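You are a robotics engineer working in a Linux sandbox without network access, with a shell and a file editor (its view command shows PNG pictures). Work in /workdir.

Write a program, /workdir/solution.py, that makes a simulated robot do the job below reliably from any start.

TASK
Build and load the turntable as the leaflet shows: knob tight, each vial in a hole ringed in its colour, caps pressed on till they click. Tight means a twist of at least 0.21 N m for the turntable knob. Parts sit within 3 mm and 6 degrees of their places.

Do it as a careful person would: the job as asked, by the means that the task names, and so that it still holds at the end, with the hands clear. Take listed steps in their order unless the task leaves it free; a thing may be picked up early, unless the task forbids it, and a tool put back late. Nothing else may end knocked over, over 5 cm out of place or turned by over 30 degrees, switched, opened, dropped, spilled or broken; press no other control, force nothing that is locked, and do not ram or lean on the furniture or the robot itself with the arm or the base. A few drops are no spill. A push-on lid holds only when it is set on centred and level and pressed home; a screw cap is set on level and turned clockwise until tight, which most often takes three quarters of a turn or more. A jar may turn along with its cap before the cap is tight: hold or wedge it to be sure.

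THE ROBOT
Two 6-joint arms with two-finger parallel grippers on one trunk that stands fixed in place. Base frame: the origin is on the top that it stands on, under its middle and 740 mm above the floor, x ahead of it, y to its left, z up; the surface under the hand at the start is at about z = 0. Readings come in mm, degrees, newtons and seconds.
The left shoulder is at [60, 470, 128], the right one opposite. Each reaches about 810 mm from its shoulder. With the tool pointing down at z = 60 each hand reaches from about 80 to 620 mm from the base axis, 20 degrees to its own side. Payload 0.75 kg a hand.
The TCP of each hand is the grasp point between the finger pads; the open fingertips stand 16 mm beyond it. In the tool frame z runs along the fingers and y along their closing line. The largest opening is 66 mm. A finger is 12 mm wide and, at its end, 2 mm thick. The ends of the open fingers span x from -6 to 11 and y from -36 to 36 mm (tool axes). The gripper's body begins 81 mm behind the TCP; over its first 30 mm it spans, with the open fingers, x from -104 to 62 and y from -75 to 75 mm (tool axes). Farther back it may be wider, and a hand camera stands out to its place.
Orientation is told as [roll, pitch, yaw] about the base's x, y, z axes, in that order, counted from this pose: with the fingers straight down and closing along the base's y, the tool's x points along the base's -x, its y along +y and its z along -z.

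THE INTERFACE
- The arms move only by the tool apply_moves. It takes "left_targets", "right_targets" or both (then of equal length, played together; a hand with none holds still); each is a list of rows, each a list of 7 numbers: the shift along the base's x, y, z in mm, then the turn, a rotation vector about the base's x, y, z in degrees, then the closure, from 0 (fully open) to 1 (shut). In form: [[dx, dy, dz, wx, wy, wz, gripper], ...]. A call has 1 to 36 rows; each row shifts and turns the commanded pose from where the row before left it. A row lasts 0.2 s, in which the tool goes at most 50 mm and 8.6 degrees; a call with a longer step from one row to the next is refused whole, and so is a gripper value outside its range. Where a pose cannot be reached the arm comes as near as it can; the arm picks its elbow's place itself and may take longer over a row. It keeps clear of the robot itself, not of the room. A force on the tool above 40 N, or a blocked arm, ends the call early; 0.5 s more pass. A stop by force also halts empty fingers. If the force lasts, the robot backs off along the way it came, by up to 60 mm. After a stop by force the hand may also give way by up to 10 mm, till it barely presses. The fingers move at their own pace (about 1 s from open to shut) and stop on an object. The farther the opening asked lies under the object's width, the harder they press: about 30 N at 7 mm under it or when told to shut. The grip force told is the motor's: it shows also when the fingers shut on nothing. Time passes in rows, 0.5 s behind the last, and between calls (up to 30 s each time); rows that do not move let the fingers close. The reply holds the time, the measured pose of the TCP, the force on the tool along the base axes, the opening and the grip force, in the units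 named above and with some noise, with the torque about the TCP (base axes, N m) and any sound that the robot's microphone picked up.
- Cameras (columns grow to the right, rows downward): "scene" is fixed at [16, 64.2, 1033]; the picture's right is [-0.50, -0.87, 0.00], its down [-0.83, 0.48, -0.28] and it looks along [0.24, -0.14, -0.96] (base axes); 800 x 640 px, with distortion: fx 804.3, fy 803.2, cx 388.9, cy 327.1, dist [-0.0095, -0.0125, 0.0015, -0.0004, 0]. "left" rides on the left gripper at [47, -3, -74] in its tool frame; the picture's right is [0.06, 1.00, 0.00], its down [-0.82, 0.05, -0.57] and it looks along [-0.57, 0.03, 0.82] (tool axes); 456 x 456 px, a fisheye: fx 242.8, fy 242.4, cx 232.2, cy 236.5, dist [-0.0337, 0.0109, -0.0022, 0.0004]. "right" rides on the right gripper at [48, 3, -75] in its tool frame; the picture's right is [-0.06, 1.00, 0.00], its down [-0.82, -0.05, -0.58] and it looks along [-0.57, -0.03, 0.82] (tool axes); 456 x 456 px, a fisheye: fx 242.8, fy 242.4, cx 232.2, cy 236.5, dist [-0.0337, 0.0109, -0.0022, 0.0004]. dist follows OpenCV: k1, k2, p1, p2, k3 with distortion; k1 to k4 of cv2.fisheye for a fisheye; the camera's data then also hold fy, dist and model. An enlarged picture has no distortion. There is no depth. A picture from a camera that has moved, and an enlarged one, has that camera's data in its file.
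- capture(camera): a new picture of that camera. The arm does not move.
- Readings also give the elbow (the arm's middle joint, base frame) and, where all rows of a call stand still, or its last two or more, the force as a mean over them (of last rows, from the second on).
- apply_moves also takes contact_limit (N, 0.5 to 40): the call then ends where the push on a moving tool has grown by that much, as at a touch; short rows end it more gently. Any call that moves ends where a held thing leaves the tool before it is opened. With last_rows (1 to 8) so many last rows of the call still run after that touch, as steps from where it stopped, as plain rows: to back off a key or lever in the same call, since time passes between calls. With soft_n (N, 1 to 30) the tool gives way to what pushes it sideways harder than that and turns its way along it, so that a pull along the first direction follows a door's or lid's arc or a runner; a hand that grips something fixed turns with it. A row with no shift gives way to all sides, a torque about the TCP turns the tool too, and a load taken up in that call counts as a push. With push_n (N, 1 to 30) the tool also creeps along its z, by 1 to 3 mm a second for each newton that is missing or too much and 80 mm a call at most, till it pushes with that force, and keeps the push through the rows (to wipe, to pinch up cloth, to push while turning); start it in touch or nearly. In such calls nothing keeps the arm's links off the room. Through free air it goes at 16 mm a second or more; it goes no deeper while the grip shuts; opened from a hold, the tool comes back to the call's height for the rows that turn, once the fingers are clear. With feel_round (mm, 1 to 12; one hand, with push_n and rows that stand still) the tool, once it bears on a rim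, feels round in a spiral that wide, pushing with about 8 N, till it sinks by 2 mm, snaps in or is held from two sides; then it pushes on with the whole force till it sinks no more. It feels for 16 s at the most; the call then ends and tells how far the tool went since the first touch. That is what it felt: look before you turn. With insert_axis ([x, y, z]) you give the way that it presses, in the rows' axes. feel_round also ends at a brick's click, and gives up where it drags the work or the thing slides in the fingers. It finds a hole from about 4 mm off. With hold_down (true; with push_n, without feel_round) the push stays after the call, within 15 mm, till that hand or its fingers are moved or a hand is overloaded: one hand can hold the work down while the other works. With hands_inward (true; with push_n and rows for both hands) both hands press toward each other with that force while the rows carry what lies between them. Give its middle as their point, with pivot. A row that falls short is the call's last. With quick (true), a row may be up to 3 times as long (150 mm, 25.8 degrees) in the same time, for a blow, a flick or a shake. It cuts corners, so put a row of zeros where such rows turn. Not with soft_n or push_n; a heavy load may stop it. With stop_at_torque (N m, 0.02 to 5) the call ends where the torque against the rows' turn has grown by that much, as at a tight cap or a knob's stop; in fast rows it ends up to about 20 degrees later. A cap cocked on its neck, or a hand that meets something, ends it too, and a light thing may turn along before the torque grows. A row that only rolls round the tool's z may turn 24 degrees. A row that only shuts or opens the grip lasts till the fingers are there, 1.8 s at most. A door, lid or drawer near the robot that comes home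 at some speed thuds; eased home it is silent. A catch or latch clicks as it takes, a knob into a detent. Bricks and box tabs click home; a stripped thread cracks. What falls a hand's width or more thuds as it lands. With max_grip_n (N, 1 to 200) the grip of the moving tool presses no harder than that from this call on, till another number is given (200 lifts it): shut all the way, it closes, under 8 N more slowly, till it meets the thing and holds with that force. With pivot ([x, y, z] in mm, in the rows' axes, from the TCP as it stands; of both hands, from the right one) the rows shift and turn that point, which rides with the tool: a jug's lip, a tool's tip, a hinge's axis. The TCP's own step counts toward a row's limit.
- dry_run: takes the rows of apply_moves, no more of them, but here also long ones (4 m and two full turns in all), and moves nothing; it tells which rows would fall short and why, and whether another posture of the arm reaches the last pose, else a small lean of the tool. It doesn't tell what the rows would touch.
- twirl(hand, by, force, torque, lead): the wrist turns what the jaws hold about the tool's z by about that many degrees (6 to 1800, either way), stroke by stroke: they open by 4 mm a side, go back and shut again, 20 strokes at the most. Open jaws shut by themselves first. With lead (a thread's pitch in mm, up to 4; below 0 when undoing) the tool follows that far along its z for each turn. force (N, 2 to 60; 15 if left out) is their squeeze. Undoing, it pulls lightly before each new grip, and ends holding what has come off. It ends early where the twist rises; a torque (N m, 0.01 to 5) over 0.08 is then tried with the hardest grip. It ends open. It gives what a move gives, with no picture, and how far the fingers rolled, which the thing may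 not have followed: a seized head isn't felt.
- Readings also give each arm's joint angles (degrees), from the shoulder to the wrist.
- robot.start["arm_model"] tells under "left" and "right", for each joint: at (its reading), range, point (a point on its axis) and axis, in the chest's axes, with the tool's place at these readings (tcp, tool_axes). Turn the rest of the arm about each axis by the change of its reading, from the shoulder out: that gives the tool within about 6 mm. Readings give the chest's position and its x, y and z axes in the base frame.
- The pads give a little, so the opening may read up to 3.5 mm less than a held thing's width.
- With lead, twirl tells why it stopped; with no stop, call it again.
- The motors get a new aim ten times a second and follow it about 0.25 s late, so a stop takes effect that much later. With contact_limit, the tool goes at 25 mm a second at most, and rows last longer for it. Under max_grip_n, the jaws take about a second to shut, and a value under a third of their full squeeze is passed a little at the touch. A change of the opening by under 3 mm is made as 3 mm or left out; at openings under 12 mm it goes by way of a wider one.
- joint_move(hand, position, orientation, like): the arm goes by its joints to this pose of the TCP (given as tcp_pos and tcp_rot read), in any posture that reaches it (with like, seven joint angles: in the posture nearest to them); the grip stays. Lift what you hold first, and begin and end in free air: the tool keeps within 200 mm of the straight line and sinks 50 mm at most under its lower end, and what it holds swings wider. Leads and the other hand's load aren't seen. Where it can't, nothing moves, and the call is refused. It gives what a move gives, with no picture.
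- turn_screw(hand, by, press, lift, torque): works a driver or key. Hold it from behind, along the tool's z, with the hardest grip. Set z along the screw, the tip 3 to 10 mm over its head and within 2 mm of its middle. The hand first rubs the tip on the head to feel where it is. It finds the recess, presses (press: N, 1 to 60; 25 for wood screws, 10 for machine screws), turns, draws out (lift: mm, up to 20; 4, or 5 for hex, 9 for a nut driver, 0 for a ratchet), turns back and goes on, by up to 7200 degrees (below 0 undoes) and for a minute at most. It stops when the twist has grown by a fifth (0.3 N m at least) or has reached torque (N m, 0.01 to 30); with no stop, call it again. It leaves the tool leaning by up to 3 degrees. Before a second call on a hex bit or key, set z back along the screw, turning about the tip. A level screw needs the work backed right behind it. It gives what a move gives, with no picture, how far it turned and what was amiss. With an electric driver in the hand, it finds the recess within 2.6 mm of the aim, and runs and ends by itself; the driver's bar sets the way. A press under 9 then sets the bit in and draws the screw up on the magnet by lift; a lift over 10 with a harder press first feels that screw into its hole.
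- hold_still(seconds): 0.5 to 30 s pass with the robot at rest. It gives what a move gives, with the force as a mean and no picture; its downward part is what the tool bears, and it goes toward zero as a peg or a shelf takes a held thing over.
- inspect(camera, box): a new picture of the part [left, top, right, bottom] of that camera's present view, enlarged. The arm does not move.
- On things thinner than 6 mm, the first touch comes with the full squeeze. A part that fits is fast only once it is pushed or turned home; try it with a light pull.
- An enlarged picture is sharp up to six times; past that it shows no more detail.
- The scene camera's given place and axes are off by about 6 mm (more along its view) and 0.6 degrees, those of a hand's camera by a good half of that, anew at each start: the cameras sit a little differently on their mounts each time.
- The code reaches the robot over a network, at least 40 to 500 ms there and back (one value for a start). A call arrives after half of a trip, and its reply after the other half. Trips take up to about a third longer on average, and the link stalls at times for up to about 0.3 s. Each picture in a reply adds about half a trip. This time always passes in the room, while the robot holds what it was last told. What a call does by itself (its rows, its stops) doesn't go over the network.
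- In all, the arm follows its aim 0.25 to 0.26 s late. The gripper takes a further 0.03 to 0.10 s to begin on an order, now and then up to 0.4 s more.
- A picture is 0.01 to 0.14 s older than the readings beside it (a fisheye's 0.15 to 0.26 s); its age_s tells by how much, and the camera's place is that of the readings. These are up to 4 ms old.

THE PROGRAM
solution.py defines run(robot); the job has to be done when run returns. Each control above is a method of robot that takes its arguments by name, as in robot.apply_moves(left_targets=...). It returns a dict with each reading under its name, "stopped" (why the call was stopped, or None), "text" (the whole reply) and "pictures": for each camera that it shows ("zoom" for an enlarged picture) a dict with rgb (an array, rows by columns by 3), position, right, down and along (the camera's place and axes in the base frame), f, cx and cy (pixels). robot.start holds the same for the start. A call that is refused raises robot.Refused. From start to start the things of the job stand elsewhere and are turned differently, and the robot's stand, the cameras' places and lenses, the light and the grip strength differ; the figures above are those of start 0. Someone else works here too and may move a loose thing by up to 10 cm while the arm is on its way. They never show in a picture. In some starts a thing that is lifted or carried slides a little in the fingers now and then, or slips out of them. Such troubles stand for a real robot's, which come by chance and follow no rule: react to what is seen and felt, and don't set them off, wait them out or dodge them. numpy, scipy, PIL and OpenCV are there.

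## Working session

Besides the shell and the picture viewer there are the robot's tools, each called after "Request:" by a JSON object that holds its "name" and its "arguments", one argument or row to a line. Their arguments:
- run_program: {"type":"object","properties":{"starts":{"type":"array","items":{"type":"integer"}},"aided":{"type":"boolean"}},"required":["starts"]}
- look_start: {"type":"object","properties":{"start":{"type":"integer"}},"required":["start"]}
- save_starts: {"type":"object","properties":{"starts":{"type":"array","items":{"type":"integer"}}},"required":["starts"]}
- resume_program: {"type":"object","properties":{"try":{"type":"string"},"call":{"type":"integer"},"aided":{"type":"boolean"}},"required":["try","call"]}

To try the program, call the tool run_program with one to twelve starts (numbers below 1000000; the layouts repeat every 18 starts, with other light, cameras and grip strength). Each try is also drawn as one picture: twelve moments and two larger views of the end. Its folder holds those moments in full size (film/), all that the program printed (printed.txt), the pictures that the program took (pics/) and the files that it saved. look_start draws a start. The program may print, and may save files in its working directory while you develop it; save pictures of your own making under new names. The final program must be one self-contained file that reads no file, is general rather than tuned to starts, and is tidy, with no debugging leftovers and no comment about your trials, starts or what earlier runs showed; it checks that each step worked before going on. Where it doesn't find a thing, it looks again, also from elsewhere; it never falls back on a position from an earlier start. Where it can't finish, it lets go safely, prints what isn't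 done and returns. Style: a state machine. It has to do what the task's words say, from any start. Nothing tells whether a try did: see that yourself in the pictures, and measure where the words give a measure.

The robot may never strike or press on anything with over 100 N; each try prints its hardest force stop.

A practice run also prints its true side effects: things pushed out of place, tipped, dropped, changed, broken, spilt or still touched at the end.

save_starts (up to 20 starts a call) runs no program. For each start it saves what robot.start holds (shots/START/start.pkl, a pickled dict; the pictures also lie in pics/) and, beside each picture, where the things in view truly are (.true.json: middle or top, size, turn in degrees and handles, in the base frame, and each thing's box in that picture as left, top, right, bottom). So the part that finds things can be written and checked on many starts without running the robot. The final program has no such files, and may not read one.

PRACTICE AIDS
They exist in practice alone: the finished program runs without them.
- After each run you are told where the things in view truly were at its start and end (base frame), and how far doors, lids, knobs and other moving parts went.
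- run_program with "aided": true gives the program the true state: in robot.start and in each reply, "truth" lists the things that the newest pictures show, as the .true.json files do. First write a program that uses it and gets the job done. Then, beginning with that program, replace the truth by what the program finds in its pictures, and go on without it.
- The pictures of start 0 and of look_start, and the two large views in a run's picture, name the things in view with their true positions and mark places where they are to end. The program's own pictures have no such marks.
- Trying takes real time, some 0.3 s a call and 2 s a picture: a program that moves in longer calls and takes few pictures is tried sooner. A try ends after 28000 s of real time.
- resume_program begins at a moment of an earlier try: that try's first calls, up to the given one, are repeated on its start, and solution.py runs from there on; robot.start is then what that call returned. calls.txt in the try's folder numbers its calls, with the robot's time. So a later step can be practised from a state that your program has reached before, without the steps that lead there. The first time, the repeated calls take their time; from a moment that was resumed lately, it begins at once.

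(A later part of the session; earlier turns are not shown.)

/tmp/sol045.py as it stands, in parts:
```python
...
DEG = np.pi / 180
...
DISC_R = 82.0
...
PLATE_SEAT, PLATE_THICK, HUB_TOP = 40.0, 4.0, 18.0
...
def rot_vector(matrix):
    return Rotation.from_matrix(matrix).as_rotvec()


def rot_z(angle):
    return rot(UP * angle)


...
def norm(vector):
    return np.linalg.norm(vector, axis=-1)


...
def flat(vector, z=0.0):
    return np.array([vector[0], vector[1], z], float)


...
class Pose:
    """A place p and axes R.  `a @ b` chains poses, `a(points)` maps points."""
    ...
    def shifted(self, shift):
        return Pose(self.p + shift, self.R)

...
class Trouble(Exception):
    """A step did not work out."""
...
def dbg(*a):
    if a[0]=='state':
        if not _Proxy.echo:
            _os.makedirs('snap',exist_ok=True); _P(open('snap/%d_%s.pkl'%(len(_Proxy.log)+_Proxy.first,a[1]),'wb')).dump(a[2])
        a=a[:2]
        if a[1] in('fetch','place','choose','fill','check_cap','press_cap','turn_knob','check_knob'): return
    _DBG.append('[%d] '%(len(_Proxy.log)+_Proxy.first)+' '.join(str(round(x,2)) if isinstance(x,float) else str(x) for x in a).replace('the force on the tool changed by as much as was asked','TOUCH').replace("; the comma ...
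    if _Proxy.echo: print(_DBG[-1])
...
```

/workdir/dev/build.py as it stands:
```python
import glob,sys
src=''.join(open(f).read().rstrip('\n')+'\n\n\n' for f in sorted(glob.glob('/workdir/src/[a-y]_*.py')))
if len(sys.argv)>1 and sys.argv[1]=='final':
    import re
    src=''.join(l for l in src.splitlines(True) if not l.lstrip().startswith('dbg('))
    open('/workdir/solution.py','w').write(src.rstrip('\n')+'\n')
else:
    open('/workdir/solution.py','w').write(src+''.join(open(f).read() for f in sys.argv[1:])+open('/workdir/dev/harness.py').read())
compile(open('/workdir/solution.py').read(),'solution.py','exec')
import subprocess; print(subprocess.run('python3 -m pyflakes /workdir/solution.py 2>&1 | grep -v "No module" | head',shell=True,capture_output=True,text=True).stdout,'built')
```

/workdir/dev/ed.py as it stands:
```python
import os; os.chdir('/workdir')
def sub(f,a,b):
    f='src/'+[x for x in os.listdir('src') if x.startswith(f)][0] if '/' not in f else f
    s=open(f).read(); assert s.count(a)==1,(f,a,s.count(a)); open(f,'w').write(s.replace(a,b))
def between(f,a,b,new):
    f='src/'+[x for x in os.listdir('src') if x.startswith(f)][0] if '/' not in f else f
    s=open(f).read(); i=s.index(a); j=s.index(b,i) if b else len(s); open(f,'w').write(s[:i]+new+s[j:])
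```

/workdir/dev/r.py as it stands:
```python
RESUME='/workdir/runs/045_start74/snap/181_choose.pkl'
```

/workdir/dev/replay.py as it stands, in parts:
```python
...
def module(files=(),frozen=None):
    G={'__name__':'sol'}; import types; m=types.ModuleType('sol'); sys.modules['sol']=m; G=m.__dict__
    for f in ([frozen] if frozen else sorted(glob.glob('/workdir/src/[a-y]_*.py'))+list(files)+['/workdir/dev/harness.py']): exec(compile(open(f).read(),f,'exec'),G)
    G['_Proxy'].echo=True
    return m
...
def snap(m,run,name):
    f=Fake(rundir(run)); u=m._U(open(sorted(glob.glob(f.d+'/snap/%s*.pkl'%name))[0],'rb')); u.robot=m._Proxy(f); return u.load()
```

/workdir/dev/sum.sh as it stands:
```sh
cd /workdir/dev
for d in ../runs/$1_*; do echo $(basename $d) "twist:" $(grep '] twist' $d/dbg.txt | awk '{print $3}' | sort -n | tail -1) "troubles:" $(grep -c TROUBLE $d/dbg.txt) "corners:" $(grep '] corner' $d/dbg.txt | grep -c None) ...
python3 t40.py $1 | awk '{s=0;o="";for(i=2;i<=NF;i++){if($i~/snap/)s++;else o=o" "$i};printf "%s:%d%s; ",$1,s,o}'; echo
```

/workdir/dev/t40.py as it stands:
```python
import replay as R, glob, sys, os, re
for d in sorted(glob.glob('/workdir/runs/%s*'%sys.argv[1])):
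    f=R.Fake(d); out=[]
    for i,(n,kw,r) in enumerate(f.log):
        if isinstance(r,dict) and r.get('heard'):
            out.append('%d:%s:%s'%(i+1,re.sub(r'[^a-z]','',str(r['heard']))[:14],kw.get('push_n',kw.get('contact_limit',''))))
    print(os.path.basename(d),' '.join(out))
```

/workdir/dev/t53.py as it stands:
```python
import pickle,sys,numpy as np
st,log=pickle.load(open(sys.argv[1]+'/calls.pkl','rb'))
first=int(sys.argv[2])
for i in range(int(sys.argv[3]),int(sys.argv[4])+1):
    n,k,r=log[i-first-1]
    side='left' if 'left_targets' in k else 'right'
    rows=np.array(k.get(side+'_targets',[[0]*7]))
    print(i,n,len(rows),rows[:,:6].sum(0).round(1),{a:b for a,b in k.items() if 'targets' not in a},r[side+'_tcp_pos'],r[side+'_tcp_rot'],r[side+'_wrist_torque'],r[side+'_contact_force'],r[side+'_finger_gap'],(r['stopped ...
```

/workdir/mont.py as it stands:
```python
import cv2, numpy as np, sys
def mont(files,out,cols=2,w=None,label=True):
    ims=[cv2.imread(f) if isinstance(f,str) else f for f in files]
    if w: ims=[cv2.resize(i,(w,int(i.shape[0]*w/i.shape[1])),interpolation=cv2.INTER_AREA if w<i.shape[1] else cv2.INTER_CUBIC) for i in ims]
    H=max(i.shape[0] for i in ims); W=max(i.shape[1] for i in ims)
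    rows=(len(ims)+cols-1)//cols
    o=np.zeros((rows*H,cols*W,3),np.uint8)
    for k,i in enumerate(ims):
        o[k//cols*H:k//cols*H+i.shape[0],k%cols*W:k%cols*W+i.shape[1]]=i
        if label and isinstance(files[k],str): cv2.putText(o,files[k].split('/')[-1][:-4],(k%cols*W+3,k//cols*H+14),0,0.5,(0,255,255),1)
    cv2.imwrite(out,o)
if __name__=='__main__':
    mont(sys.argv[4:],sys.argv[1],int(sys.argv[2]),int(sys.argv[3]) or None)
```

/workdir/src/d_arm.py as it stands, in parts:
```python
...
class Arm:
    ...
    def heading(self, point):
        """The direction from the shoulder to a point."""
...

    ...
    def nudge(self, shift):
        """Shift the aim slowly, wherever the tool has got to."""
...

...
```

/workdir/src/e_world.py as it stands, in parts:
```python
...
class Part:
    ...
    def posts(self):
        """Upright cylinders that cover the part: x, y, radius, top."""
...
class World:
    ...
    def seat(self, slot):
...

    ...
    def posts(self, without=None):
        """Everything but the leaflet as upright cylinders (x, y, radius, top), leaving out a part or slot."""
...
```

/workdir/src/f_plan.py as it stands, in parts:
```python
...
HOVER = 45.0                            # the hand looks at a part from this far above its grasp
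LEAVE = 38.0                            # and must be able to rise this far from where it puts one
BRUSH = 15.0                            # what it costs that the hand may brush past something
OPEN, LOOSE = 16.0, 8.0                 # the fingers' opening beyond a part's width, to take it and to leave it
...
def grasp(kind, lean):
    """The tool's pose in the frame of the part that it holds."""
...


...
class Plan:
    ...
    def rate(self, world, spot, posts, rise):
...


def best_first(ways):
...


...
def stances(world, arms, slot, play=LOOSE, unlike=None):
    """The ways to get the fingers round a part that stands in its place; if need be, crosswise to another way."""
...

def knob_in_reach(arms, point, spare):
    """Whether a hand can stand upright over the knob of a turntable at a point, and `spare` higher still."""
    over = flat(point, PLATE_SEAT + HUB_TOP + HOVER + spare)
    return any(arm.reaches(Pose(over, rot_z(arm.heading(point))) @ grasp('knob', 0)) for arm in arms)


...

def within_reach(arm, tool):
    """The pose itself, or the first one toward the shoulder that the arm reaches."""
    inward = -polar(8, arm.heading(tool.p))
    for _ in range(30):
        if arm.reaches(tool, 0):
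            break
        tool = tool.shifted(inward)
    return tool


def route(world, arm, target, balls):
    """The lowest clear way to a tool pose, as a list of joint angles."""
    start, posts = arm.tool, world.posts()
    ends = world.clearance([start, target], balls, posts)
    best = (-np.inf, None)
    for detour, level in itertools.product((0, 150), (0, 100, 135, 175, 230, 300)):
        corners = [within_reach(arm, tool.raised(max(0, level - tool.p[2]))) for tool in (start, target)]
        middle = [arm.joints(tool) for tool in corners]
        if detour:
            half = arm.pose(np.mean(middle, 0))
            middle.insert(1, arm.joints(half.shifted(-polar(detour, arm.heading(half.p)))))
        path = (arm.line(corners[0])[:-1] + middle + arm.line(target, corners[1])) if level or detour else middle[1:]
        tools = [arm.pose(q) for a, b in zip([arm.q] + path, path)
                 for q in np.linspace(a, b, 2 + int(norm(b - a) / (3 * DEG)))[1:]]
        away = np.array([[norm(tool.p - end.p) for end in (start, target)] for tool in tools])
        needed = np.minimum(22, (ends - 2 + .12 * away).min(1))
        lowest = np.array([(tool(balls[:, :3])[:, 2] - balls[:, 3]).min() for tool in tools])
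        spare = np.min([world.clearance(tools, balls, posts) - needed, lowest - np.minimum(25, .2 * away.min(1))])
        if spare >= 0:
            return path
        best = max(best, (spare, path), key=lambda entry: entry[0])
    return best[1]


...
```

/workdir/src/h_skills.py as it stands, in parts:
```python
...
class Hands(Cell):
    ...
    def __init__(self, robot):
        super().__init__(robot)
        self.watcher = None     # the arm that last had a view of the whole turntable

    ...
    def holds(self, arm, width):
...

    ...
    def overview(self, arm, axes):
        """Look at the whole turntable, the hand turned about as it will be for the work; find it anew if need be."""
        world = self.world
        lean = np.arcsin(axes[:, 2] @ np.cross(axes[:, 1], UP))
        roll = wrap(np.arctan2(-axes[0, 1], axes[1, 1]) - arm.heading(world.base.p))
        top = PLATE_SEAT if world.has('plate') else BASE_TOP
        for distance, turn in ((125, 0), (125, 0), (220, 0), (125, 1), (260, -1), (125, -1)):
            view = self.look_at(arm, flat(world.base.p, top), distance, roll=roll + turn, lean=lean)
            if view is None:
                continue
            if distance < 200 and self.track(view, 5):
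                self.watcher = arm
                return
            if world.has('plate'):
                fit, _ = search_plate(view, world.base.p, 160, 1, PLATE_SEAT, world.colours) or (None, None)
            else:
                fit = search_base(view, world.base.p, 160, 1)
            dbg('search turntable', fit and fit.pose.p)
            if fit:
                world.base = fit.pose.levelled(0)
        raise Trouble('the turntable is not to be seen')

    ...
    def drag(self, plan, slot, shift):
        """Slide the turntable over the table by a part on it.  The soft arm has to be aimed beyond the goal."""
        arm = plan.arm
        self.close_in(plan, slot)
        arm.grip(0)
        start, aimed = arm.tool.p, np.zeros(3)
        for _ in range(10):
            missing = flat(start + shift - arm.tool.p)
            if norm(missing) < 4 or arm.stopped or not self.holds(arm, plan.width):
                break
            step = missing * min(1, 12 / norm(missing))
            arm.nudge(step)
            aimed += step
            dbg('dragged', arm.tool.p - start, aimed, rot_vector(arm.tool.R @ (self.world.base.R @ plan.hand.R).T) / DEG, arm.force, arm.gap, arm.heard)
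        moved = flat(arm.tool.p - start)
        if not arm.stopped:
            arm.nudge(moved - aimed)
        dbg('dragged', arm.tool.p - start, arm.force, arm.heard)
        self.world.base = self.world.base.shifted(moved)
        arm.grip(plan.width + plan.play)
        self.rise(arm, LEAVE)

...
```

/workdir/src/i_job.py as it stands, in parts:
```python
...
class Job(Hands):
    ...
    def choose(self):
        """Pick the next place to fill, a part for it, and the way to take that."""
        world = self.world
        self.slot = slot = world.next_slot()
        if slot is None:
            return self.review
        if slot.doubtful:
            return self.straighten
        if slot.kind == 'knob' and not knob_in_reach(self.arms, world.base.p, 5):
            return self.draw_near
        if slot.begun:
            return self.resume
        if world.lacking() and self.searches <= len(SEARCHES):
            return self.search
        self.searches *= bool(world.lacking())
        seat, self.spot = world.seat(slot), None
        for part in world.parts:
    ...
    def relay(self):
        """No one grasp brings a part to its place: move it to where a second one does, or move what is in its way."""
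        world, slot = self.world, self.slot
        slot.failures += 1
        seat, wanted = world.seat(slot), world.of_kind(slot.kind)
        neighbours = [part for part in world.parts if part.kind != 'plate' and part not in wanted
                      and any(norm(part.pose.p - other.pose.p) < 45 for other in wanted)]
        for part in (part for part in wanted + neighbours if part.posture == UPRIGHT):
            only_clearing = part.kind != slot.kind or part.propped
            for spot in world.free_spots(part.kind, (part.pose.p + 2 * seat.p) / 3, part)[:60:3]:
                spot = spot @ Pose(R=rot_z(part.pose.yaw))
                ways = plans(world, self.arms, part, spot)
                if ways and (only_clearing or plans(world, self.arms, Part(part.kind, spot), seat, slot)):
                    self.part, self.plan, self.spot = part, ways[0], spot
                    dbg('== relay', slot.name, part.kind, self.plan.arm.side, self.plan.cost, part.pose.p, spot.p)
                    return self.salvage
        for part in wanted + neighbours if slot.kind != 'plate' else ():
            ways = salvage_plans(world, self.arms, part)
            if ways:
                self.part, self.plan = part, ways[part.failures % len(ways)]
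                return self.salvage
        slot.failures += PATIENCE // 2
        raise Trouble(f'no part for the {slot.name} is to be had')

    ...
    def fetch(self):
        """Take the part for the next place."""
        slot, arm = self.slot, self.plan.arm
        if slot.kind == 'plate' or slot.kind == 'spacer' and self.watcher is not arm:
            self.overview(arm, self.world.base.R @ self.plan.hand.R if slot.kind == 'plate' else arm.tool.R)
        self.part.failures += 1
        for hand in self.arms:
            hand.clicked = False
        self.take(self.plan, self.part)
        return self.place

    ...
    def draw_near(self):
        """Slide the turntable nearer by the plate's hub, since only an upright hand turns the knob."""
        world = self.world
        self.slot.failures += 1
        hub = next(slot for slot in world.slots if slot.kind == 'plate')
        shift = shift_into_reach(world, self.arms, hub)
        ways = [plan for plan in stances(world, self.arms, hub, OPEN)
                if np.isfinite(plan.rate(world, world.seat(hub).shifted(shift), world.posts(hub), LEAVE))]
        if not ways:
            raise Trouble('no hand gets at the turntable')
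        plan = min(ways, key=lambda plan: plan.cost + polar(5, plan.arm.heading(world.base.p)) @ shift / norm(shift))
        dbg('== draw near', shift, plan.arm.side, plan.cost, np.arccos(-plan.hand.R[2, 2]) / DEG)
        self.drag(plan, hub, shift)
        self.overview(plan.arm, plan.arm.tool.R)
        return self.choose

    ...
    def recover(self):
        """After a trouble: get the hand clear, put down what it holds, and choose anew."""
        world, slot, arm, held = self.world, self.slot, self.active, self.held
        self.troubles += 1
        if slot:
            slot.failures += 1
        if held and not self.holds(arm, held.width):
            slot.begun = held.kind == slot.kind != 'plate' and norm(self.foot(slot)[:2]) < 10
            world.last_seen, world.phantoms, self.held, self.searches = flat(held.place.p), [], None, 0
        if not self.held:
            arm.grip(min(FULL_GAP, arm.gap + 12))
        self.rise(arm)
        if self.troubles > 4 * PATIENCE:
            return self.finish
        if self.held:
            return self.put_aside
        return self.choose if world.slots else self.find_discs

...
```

```bash
cd /workdir/dev; cat > /tmp/e.py <<'E'
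from ed import *
between('f_plan',"def knob_in_reach(","def within_reach(",'')
sub('f_plan',"def route(world, arm, target, balls):",'''def shortfall(world, arm, spare):
    """The shift of the turntable toward a shoulder that lets the hand work the knob, with height to spare."""
    over = flat(world.base.p, PLATE_SEAT + HUB_TOP + HOVER + spare)
    tool = Pose(over, rot_z(arm.heading(over))) @ grasp('knob', 0)
    return within_reach(arm, tool).p - tool.p


def dragging_plans(world, arms, hub):
    """The ways to draw the turntable into a hand's reach by the plate's hub; short and free ones first."""
    ways = stances(world, arms, hub, OPEN)
    for plan in ways:
        shift = shortfall(world, plan.arm, SPARE)
        room = world.room(world.base.p + np.outer(np.linspace(.25, 1, 4), shift), hub).min() - DISC_R
        plan.cost += plan.rate(world, world.seat(hub).shifted(shift), world.posts(hub), LEAVE)
        plan.cost += norm(shift) / 10 + max(0, 8 - room)
    return best_first(ways)


def route(world, arm, target, balls):''')
sub('f_plan',"BRUSH = 15.0 ","SPARE = 40.0                            # a turntable is drawn so near that the hand could rise this much more\nBRUSH = 15.0 ")
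between('h_skills',"        start, aimed = arm.tool.p, np.zeros(3)","        self.world.base = self.world.base.shifted(moved)",'''        start, way, aimed = arm.tool.p, shift / norm(shift), 0.0
        for _ in range(12):
            missing = way @ (start + shift - arm.tool.p)
            if missing < 3 or arm.stopped or norm(arm.force) > 30 or not self.holds(arm, plan.width):
                break
            arm.nudge(way * min(missing, 12))
            aimed += min(missing, 12)
            dbg('dragged', arm.tool.p - start, aimed, rot_vector(arm.tool.R @ (self.world.base.R @ plan.hand.R).T) / DEG, arm.force, arm.gap, arm.heard)
        moved = flat(arm.tool.p - start)
        if not arm.stopped:
            arm.nudge(moved - way * aimed)
        dbg('dragged', arm.tool.p - start, arm.force, arm.heard)
''')
between('i_job',"        world = self.world\n        self.slot.failures += 1\n        hub =","        self.overview(plan.arm, plan.arm.tool.R)",'''        world, slot = self.world, self.slot
        hub = next(other for other in world.slots if other.kind == 'plate')
        ways = dragging_plans(world, self.arms, hub)
        if not ways:
            raise Trouble('no hand gets at the turntable')
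        plan = ways[slot.failures // 2 % len(ways)]
        slot.failures += 1
        dbg('== draw near', shortfall(world, plan.arm, SPARE), plan.arm.side, plan.cost, np.arccos(-plan.hand.R[2, 2]) / DEG)
        self.drag(plan, hub, shortfall(world, plan.arm, SPARE))
''')
sub('i_job',"not knob_in_reach(self.arms, world.base.p, 5):","all(shortfall(world, arm, 5).any() for arm in self.arms):")
E
PYTHONPATH=. python3 /tmp/e.py; cat > t52.py <<'E'
import replay as R, numpy as np, time
m=R.module()
job=R.snap(m,'045_start74','181_relay')
w=job.world
hub=w.slots[3]
for b in [(399,-10),(435,0),(380,-10),(370,0),(365,0),(360,0),(420,30),(420,-30)]:
    w.base=m.Pose([*b,0],w.base.R)
    print(b,[m.norm(m.shortfall(w,a,5)).round() for a in job.arms],len(m.stances(w,job.arms,job.slot)),end=' ')
    print([(p.arm.side,round(float(p.cost),1),round(np.arccos(-p.hand.R[2,2])/m.DEG),round(m.norm(m.shortfall(w,p.arm,40)))) for p in m.dragging_plans(w,job.arms,hub)][:4])
E
python3 t52.py; cd ..; python3 dev/build.py dev/r.py
```

```text
(399, -10) [np.float64(32.0), np.float64(16.0)] 0 [('left', 5.1, 10, 48), ('left', 5.7, 19, 48), ('left', 6.6, 27, 48), ('right', 6.9, 10, 32)]
(435, 0) [np.float64(48.0), np.float64(48.0)] 0 [('left', 9.2, 10, 56), ('left', 9.8, 19, 56), ('right', 10.3, 10, 56), ('left', 10.8, 27, 56)]
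(380, -10) [np.float64(16.0), np.float64(0.0)] 1 [('right', 1.6, 0, 16), ('right', 1.9, 10, 16), ('right', 2.5, 19, 16), ('right', 2.7, 10, 16)]
(370, 0) [np.float64(8.0), np.float64(8.0)] 2 [('left', 1.6, 0, 16), ('right', 1.6, 0, 16), ('left', 1.9, 10, 16), ('right', 1.9, 10, 16)]
(365, 0) [np.float64(0.0), np.float64(0.0)] 2 [('left', 1.6, 0, 16), ('right', 1.6, 0, 16), ('left', 1.9, 10, 16), ('right', 1.9, 10, 16)]
(360, 0) [np.float64(0.0), np.float64(0.0)] 2 [('left', 1.6, 0, 16), ('right', 1.6, 0, 16), ('left', 1.9, 10, 16), ('right', 1.9, 10, 16)]
(420, 30) [np.float64(8.0), np.float64(56.0)] 0 [('left', 2.7, 10, 24), ('left', 3.1, 0, 24), ('left', 3.3, 19, 24), ('left', 3.9, 10, 24)]
(420, -30) [np.float64(56.0), np.float64(8.0)] 0 [('right', 3.1, 10, 24), ('right', 3.5, 0, 24), ('right', 3.8, 19, 24), ('right', 4.4, 10, 24)]
 built
```

Request:
{"name": "resume_program", "arguments": {
  "try": "runs/045_start74",
  "call": 181
}}

```text
start 74: the program ran to its end; ended at 1267 s after 530 calls; force stops 0; side effects: none; picture: runs/048_start74/film.png
truly, at the start (base frame, mm): turntable base middle [328.0, -25.0, 35.0], turned -4.0 degrees; brass spacer middle [232.0, -155.0, 8.0], turned -70.0 degrees; brass spacer middle [166.0, 45.0, 8.0], turned 168.0 degrees; brass spacer middle [178.0, 270.0, 8.0], turned 179.0 degrees; hole plate middle [337.0, 268.0, 9.0], turned -29.0 degrees; blue banded vial middle [162.0, -86.0, 23.0], turned -87.0 degrees; orange banded vial middle [316.0, -174.0, 23.0], turned -176.0 degrees; green banded vial middle [315.0, -344.0, 23.0], turned 90.0 degrees; orange banded vial middle [162.0, -374.0, 23.0], turned -179.0 degrees; green banded vial middle [631.0, -226.0, 23.0], turned -54.0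 degrees; blue banded vial middle [173.0, -231.0, 23.0], turned 45.0 degrees; turntable knob middle [104.0, 134.0, 8.0], turned -85.0 degrees; snap cap middle [194.0, -34.0, 6.0], turned -3.0 degrees; snap cap middle [315.0, -302.0, 6.0], turned -5.0 degrees; snap cap middle [424.0, -143.0, 6.0], turned -19.0 degrees; snap cap middle [113.0, -229.0, 6.0], turned -59.0 degrees
truly, at the end (base frame, mm): turntable base middle [379.0, -30.0, 35.0], turned -12.0 degrees; hole plate middle [379.0, -30.0, 49.0], turned -12.0 degrees; blue banded vial middle [366.0, -91.0, 47.0], turned -117.0 degrees; orange banded vial middle [412.0, -83.0, 47.0], turned -175.0 degrees; green banded vial middle [392.0, 31.0, 47.0], turned 122.0 degrees; orange banded vial middle [431.0, 4.0, 47.0], turned 31.0 degrees; green banded vial middle [440.0, -43.0, 47.0], turned -22.0 degrees; blue banded vial middle [346.0, 22.0, 47.0], turned 48.0 degrees; turntable knob middle [379.0, -30.0, 66.0], turned -117.0 degrees; snap cap middle [413.0, -83.0, 68.0], turned -28.0 degrees; snap cap middle [431.0, 4.0, 67.0], turned 11.0 degrees; snap cap middle [366.0, -91.0, 67.0], turned -76.0 degrees; snap cap middle [393.0, 31.0, 68.0], turned -43.0 degrees; snap cap middle [346.0, 22.0, 67.0], turned -12.0 degrees; snap cap middle [440.0, -43.0, 67.0], turned -2.0 degrees; rubber septum middle [319.0, 470.0, 35.0], turned -90.0 degrees
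fetch: the cap is not where it was
The turntable is built and loaded.
calls 530 real 471
```

```bash
cd /workdir; cut -c1-200 runs/048_start74/dbg.txt | head -24; sh dev/sum.sh 048; grep "==\|TROUBLE" runs/048_start74/dbg.txt
```

```text
[181] state draw_near
[181] == draw near [-14.2 -19.3   0.0] right 2.66 10.0
[184] turntable [ 1.7 -0.7  1.2] [ 0.0 -0.2  0.0] 0.95 238
[187] settle [ 0.7  0.3 -0.0]
[189] dragged [-2.0 -3.3 -0.1] 12.0 [ 1.1 -0.7 -0.5] [10.9 15.1  3.3] 28.1 
[190] dragged [ -8.7 -12.1   0.1] 24.0 [ 1.2 -0.8 -0.3] [11.0 14.8  2.4] 28.1 
[191] dragged [-14.5 -20.1  -0.0] 33.05 [ 1.0 -0.8 -0.2] [11.1 14.3  2.8] 28.1 
[192] dragged [-15.0 -20.6   0.5] [-2.6 -2.9  1.4] 
[196] turntable [-1.5  0.3 -0.3] [0.0 0.0 1.1] 0.99 238
[196] state relay
[196] == relay knob knob left 0.0 [111.7 133.3   0.0] [280.0  55.0   0.0]
[196] state salvage
[200] examine knob [111.7 133.3   8.0] 0 0.76 92 [110.0 133.3  -0.3] -0.0
[203] settle [ 0.1  0.3 -0.6]
[204] gripped 29.8 32.7
[205] state put_aside
[208] hold [-0.4  0.1 -0.0] [-0.2  1.6  0.0] 0.86 70
[210] stood [ 2.4 -2.7  0.3] 0.5
[212] == knob right 0.0 0.12 [282.4  52.3   0.0]
[216] examine knob [282.4  52.3   8.0] 0 0.9 92 [282.6  52.8   0.2] 0.0
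[219] settle [-0.4  0.7 -0.3]
[220] gripped 30.8 33.1
[223] turntable [-0.0  0.1  0.0] [0.1 0.0 0.0] 0.96 153
[226] hold [-1.0 -0.2  0.7] [ 0.4  1.8 -0.0] 0.79 70
048_start74 twist: 0.37 troubles: 1 corners: 0/0
048_start74:6; 
[181] == draw near [-14.2 -19.3   0.0] right 2.66 10.0
[196] == relay knob knob left 0.0 [111.7 133.3   0.0] [280.0  55.0   0.0]
[212] == knob right 0.0 0.12 [282.4  52.3   0.0]
[333] == vial in hole 1 right 0.0 0.0 [167.0 -83.3  -0.0]
[355] == vial in hole 2 right 0.0 0.0 [ 320.0 -174.2   -0.0]
[382] == vial in hole 3 right 19.0 0.91 [ 636.9 -229.9   -0.0]
[402] == vial in hole 4 right 10.0 2.46 [ 166.7 -374.3    0.0]
[422] == vial in hole 5 right 10.0 0.26 [ 320.2 -344.4   -0.0]
[447] == vial in hole 6 right 10.0 0.26 [ 177.0 -230.8   -0.0]
[477] == cap in hole 1 right 0.0 0.29 [ 431.3 -144.7   -0.0]
[508] == cap in hole 2 right 0.0 0.0 [199.8 -32.3  -0.0]
[546] == cap in hole 3 right 10.0 0.26 [ 238.1 -236.3   -0.0]
[584] == cap in hole 4 right 19.0 0.91 [ 321.5 -303.3   -0.0]
[616] == cap in hole 5 right 19.0 1.07 [ 322.2 -113.1    0.0]
[619] TROUBLE the cap is not where it was   
[621] == cap in hole 5 right 19.0 1.57 [ 117.3 -227.6   -0.0]
[656] == cap in hole 6 right 10.0 0.26 [ 470.6 -401.4   -0.0]
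```

```bash
cd /workdir; python3 dev/build.py; sed -n 8,26p runs/045_start75/dbg.txt | cut -c1-160; python3 dev/t53.py runs/045_start75 0 76 85 | cut -c1-260; grep -c touch runs/04[125]*/dbg.txt | tr '\n' ' '
```

```text
 built
[70] == spacer 1 left 0.0 0.11 [271.0 100.3  -0.0]
[73] turntable [-1.1  1.1  1.2] [-0.1  0.1 -0.3] 0.99 146
[76] locate spacer [0.3 0.2 1.0] 0.95 88
[78] touch [0.3 1.7 5.4] [-0.2  0.9 -0.8]
[80] touch [ 1.6 -0.2 10.5] [-0.7  2.0 -0.4]
[81] touch [ 2.9 -0.7  9.9] [-0.5  1.3  0.3]
[82] touch [3.3 0.3 9.6] [-1.6  1.0  0.1]
[83] touch [ 4.0 -0.2  8.9] [-0.4  0.2  0.3]
[83] TROUBLE the hand did not get down to the spacer stopped in row 4: TOUCH  
[83] state recover
[85] == spacer 1 left 0.0 0.11 [221.7 180.3  -0.0]
[88] locate spacer [0.2 0.2 0.9] 0.91 88
[91] settle [-1.0 -0.5  0.7]
[92] settle [ 1.1  0.6 -1.4]
[93] settle [ 0.5 -1.8  1.1]
[94] settle [-0.4  2.3 -2.0]
[95] settle [ 1.0 -0.1  1.0]
[96] gripped 12.9 24.8
[99] turntable [-3.5 -0.4 -1.2] [ 0.1 -0.1 -2.1] 0.06 122
runs/041_start50/dbg.txt:0 runs/041_start54/dbg.txt:0 runs/041_start55/dbg.txt:0 runs/041_start56/dbg.txt:0 runs/041_start57/dbg.txt:0 runs/041_start58/dbg.txt:0 runs/041_start59/dbg.txt:0 runs/041_start60/dbg.txt:0 runs/041_start61/dbg.txt:0 runs/041_start62/dbg.txt:0 runs/042_start63/dbg.txt:0 runs/042_start64/dbg.txt:0 runs/042_start65/dbg.txt:0 runs/042_start66/dbg.txt:0 runs/042_start67/dbg.txt:0 runs/042_start68/dbg.txt:0 runs/042_start69/dbg.txt:0 runs/042_start70/dbg.txt:0 runs/042_start71/dbg.txt:0 runs/042_start72/dbg.txt:0 runs/045_start73/dbg.txt:0 runs/045_start74/dbg.txt:0 runs/045_start75/dbg.txt:5 runs/045_start76/dbg.txt:0 runs/045_start77/dbg.txt:0 runs/045_start78/dbg.txt:0 runs/045_start79/dbg.txt:0 runs/045_start80/dbg.txt:0 runs/045_start81/dbg.txt:0 runs/045_start82/dbg.txt:0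 Traceback (most recent call last):
  File "/workdir/dev/t53.py", line 8, in <module>
    print(i,n,len(rows),rows[:,:6].sum(0).round(1),{a:b for a,b in k.items() if 'targets' not in a},r[side+'_tcp_pos'],r[side+'_tcp_rot'],r[side+'_wrist_torque'],r[side+'_contact_force'],r[side+'_finger_gap'],(r['stopped'] or '')[:120])
                                                                                                    ~^^^^^^^^^^^^^^^^^
KeyError: 'right_tcp_pos'
```

```bash
cd /workdir; python3 dev/t53.py runs/045_start75 0 77 85 | cut -c1-260; cd dev; python3 pics.py 3 420 045_start75:75,87 2>&1 | tail -2; cat pics.py | head -20
```

```text
77 apply_moves 4 [ -7.9  -3.6 -17.2   0.7   1.    0.1] {} [271.9, 94.3, 57.5] [1.0, -1.0, -63.4] [0.1, 0.05, 0.02] [0.3, -0.3, 2.3] 29.9 
78 apply_moves 11 [ -1.   -0.3 -29.5   0.7  -0.1  -0.4] {'contact_limit': 11.0} [270.3, 95.3, 33.4] [1.2, 0.0, -63.8] [-0.1, -0.01, -0.03] [-0.2, 0.9, -0.8] 29.9 stopped in row 7 (left hand): the force on the tool changed by as much as was asked; the commanded
79 apply_moves 6 [-1.1 -0.6 -2.7 -0.1  0.3  0.2] {'contact_limit': 11.0} [270.5, 93.5, 34.7] [1.1, -0.3, -63.7] [0.06, -0.01, -0.02] [-1.2, 0.8, 0.7] 29.9 
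80 apply_moves 7 [ -0.5   0.  -11.7  -0.1  -0.    0. ] {'contact_limit': 11.0} [271.6, 93.4, 33.5] [1.1, -0.6, -64.0] [-0.06, -0.1, 0.0] [-0.7, 2.0, -0.4] 29.9 stopped in row 3 (left hand): the force on the tool changed by as much as was asked; the commanded p
81 apply_moves 7 [-0.4  0.  -7.8 -0.   0.   0. ] {'contact_limit': 11.0} [272.8, 92.9, 32.9] [1.1, -0.9, -64.2] [-0.13, -0.01, 0.0] [-0.5, 1.3, 0.3] 29.9 stopped in row 4 (left hand): the force on the tool changed by as much as was asked; the commanded pose no
82 apply_moves 7 [-0.4  0.  -7.3  0.  -0.  -0. ] {'contact_limit': 11.0} [273.2, 93.9, 32.6] [1.3, -0.8, -64.3] [-0.07, -0.04, 0.03] [-1.6, 1.0, 0.1] 29.9 stopped in row 4 (left hand): the force on the tool changed by as much as was asked; the commanded pose n
83 apply_moves 7 [-0.3  0.1 -7.   0.  -0.  -0. ] {'contact_limit': 11.0} [273.9, 93.4, 31.9] [1.2, -1.1, -64.7] [-0.12, 0.03, 0.05] [-0.4, 0.2, 0.3] 29.9 stopped in row 4 (left hand): the force on the tool changed by as much as was asked; the commanded pose no
84 apply_moves 1 [0. 0. 0. 0. 0. 0.] {} [278.4, 95.9, 32.1] [1.5, -1.0, -64.3] [-0.09, -0.04, 0.01] [1.8, 2.1, 0.1] 41.7 
85 apply_moves 11 [ 2.6 -4.4 61.2 -2.  -1.3 -1.6] {} [277.7, 89.4, 84.8] [1.5, -2.4, -65.9] [-0.04, -0.05, 0.0] [0.6, -0.9, -0.9] 42.0 
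# pics.py cols width RUN:call,call ... -> v/a.png
from replay import *
ims=[]
for a in sys.argv[3:]:
    r,c=a.split(':'); f=Fake(rundir(r))
    for n in map(int,c.split(',')):
        i=max(k for k in f.pic if k<n); im=cv2.imread(f.pic[i]); im=np.clip(im*(150/np.percentile(im,80)),0,255).astype(np.uint8); cv2.putText(im,'%s %d'%(r,i+1),(4,20),0,.7,(0,255,255),2); ims.append(im)
mont(ims,'../v/a.png',int(sys.argv[1]),int(sys.argv[2]))
```

```bash
cd /workdir/dev; python3 pics.py 3 420 045_start75:73,75,87,99,102,105; sed -n 26,60p ../runs/045_start75/dbg.txt | cut -c1-140
```

```text
[99] turntable [-3.5 -0.4 -1.2] [ 0.1 -0.1 -2.1] 0.06 122
[101] turntable [-3.1 -0.5 -1.5] [ 0.1 -0.1 -0.0] 0.04 137
[101] search turntable [217.0  14.7   1.8]
[103] turntable [-0.4 -1.0  1.9] [ 0.0  0.0 -0.8] 0.92 134
[105] turntable [-0.0 -0.2  0.1] [0.0 0.1 0.1] 0.93 114
[108] hold [-0.1  0.1  0.1] [0.3 0.4 0.0] 1.0 58
[108] turntable [-0.1 -0.3  0.1] [ 0.1 -0.0 -0.2] 0.97 96
[108] align [ 0.1 -1.8] 1.76 15.63
[109] align [ 1.2 -0.6] 0.23 6.42
[110] align [0.5 0.2] 0.38 6.39
[111] align [0.4 0.1] 0.36 6.89
[112] entry [-0.2 -1.0 18.9]  [-0.3  3.1 -0.2]
[113] bear 7 [-0.3  0.6 -0.0]  [-0.9  2.2  7.0] 
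[115] == spacer 2 left 0.0 0.27 [-13.9 131.1  -0.0]
[118] locate spacer [0.6 0.3 2.0] 0.82 88
[121] settle [ 0.1 -0.4  0.3]
[122] gripped 12.9 25.2
[125] turntable [-0.5  0.4 -0.4] [-0.2 -0.0  0.3] 0.94 101
[128] hold [-0.3  0.2  1.9] [ 0.2 -0.4 -0.0] 1.0 55
[128] turntable [-0.2 -0.2 -0.2] [-0.1 -0.0  0.0] 0.96 76
[128] align [ 1.2 -3.4] 1.59 16.24
[129] align [0.7 0.3] 0.28 8.24
[130] align [-0.1  0.4] 0.33 4.25
[131] entry [-0.1 -0.5 21.9]  [0.5 0.3 1.3]
[132] bear 7 [-0.7 -0.0 -0.2]  [ 0.0 -1.2  6.6] 
[134] == spacer 3 left 19.0 1.96 [268.0  97.5  -0.0]
[137] locate spacer [0.4 0.1 0.9] 0.97 88
[140] settle [ 0.0  1.0 -0.6]
[141] gripped 12.6 25.2
[144] turntable [ 0.5 -0.2  0.2] [ 0.4  0.2 -0.4] 0.88 111
[147] hold [-0.0  0.1  0.3] [ 0.2 -0.2 -0.0] 1.0 56
[147] turntable [-0.5 -0.4  0.0] [ 0.1  0.0 -0.1] 0.84 106
[147] align [ 0.7 -3.5] 1.69 15.14
[148] align [-1.4  0.1] 0.37 9.04
[149] align [ 1.9 -0.3] 0.97 2.88
```

View /workdir/v/a.png

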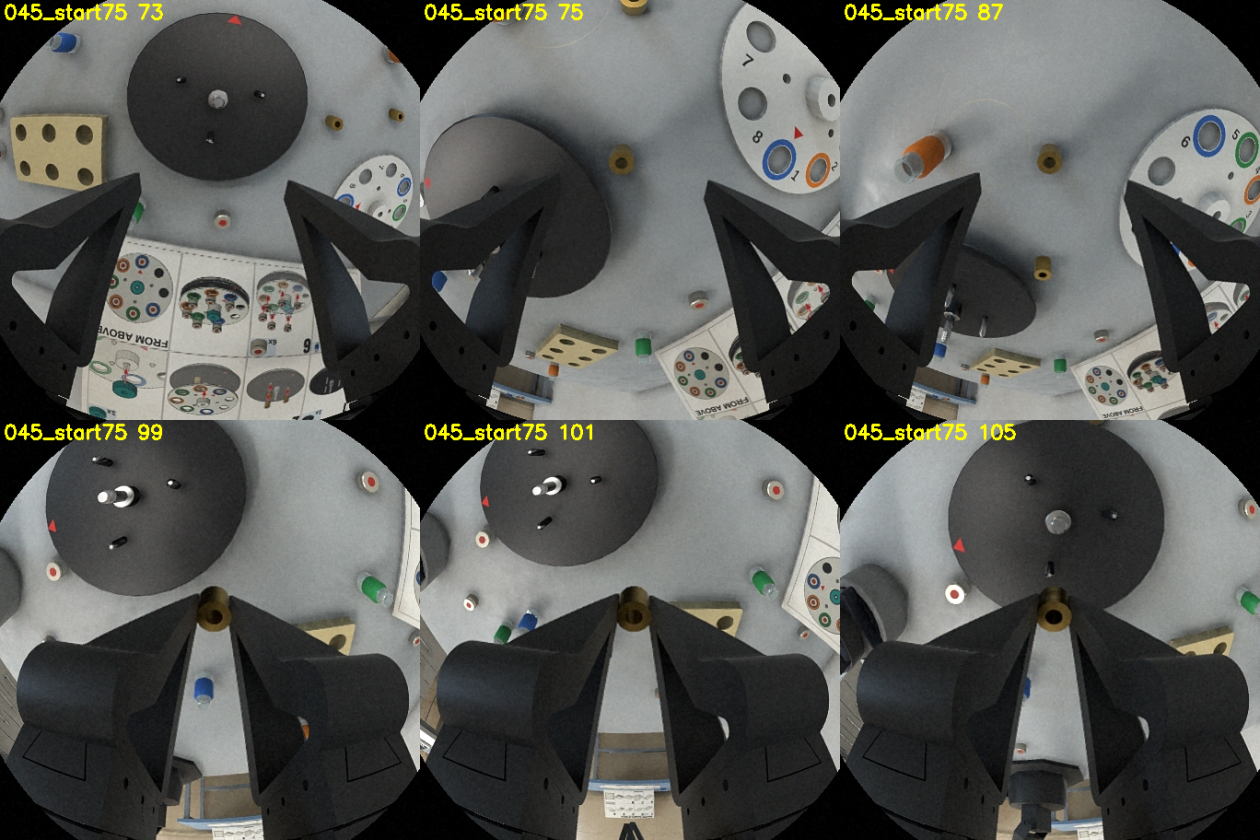

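```bash
cd /workdir/dev; cat > /tmp/e.py <<'E'
from ed import *
sub('i_job',"        if slot.kind == 'plate' or slot.kind == 'spacer' and self.watcher is not arm:","        if slot.kind == 'plate' or self.watcher is None or slot.kind == 'spacer' and self.watcher is not arm:")
sub('i_job',"        self.troubles += 1\n        if slot:","        self.troubles, self.watcher = self.troubles + 1, None\n        if slot:")
sub('h_skills',"# the arm that last had a view of the whole turntable","# the arm that last had a view of the whole turntable, if nothing went wrong since")
E
PYTHONPATH=. python3 /tmp/e.py; cd ..; python3 dev/build.py; cp -r src bak/src_v7
```

```text
 built
```

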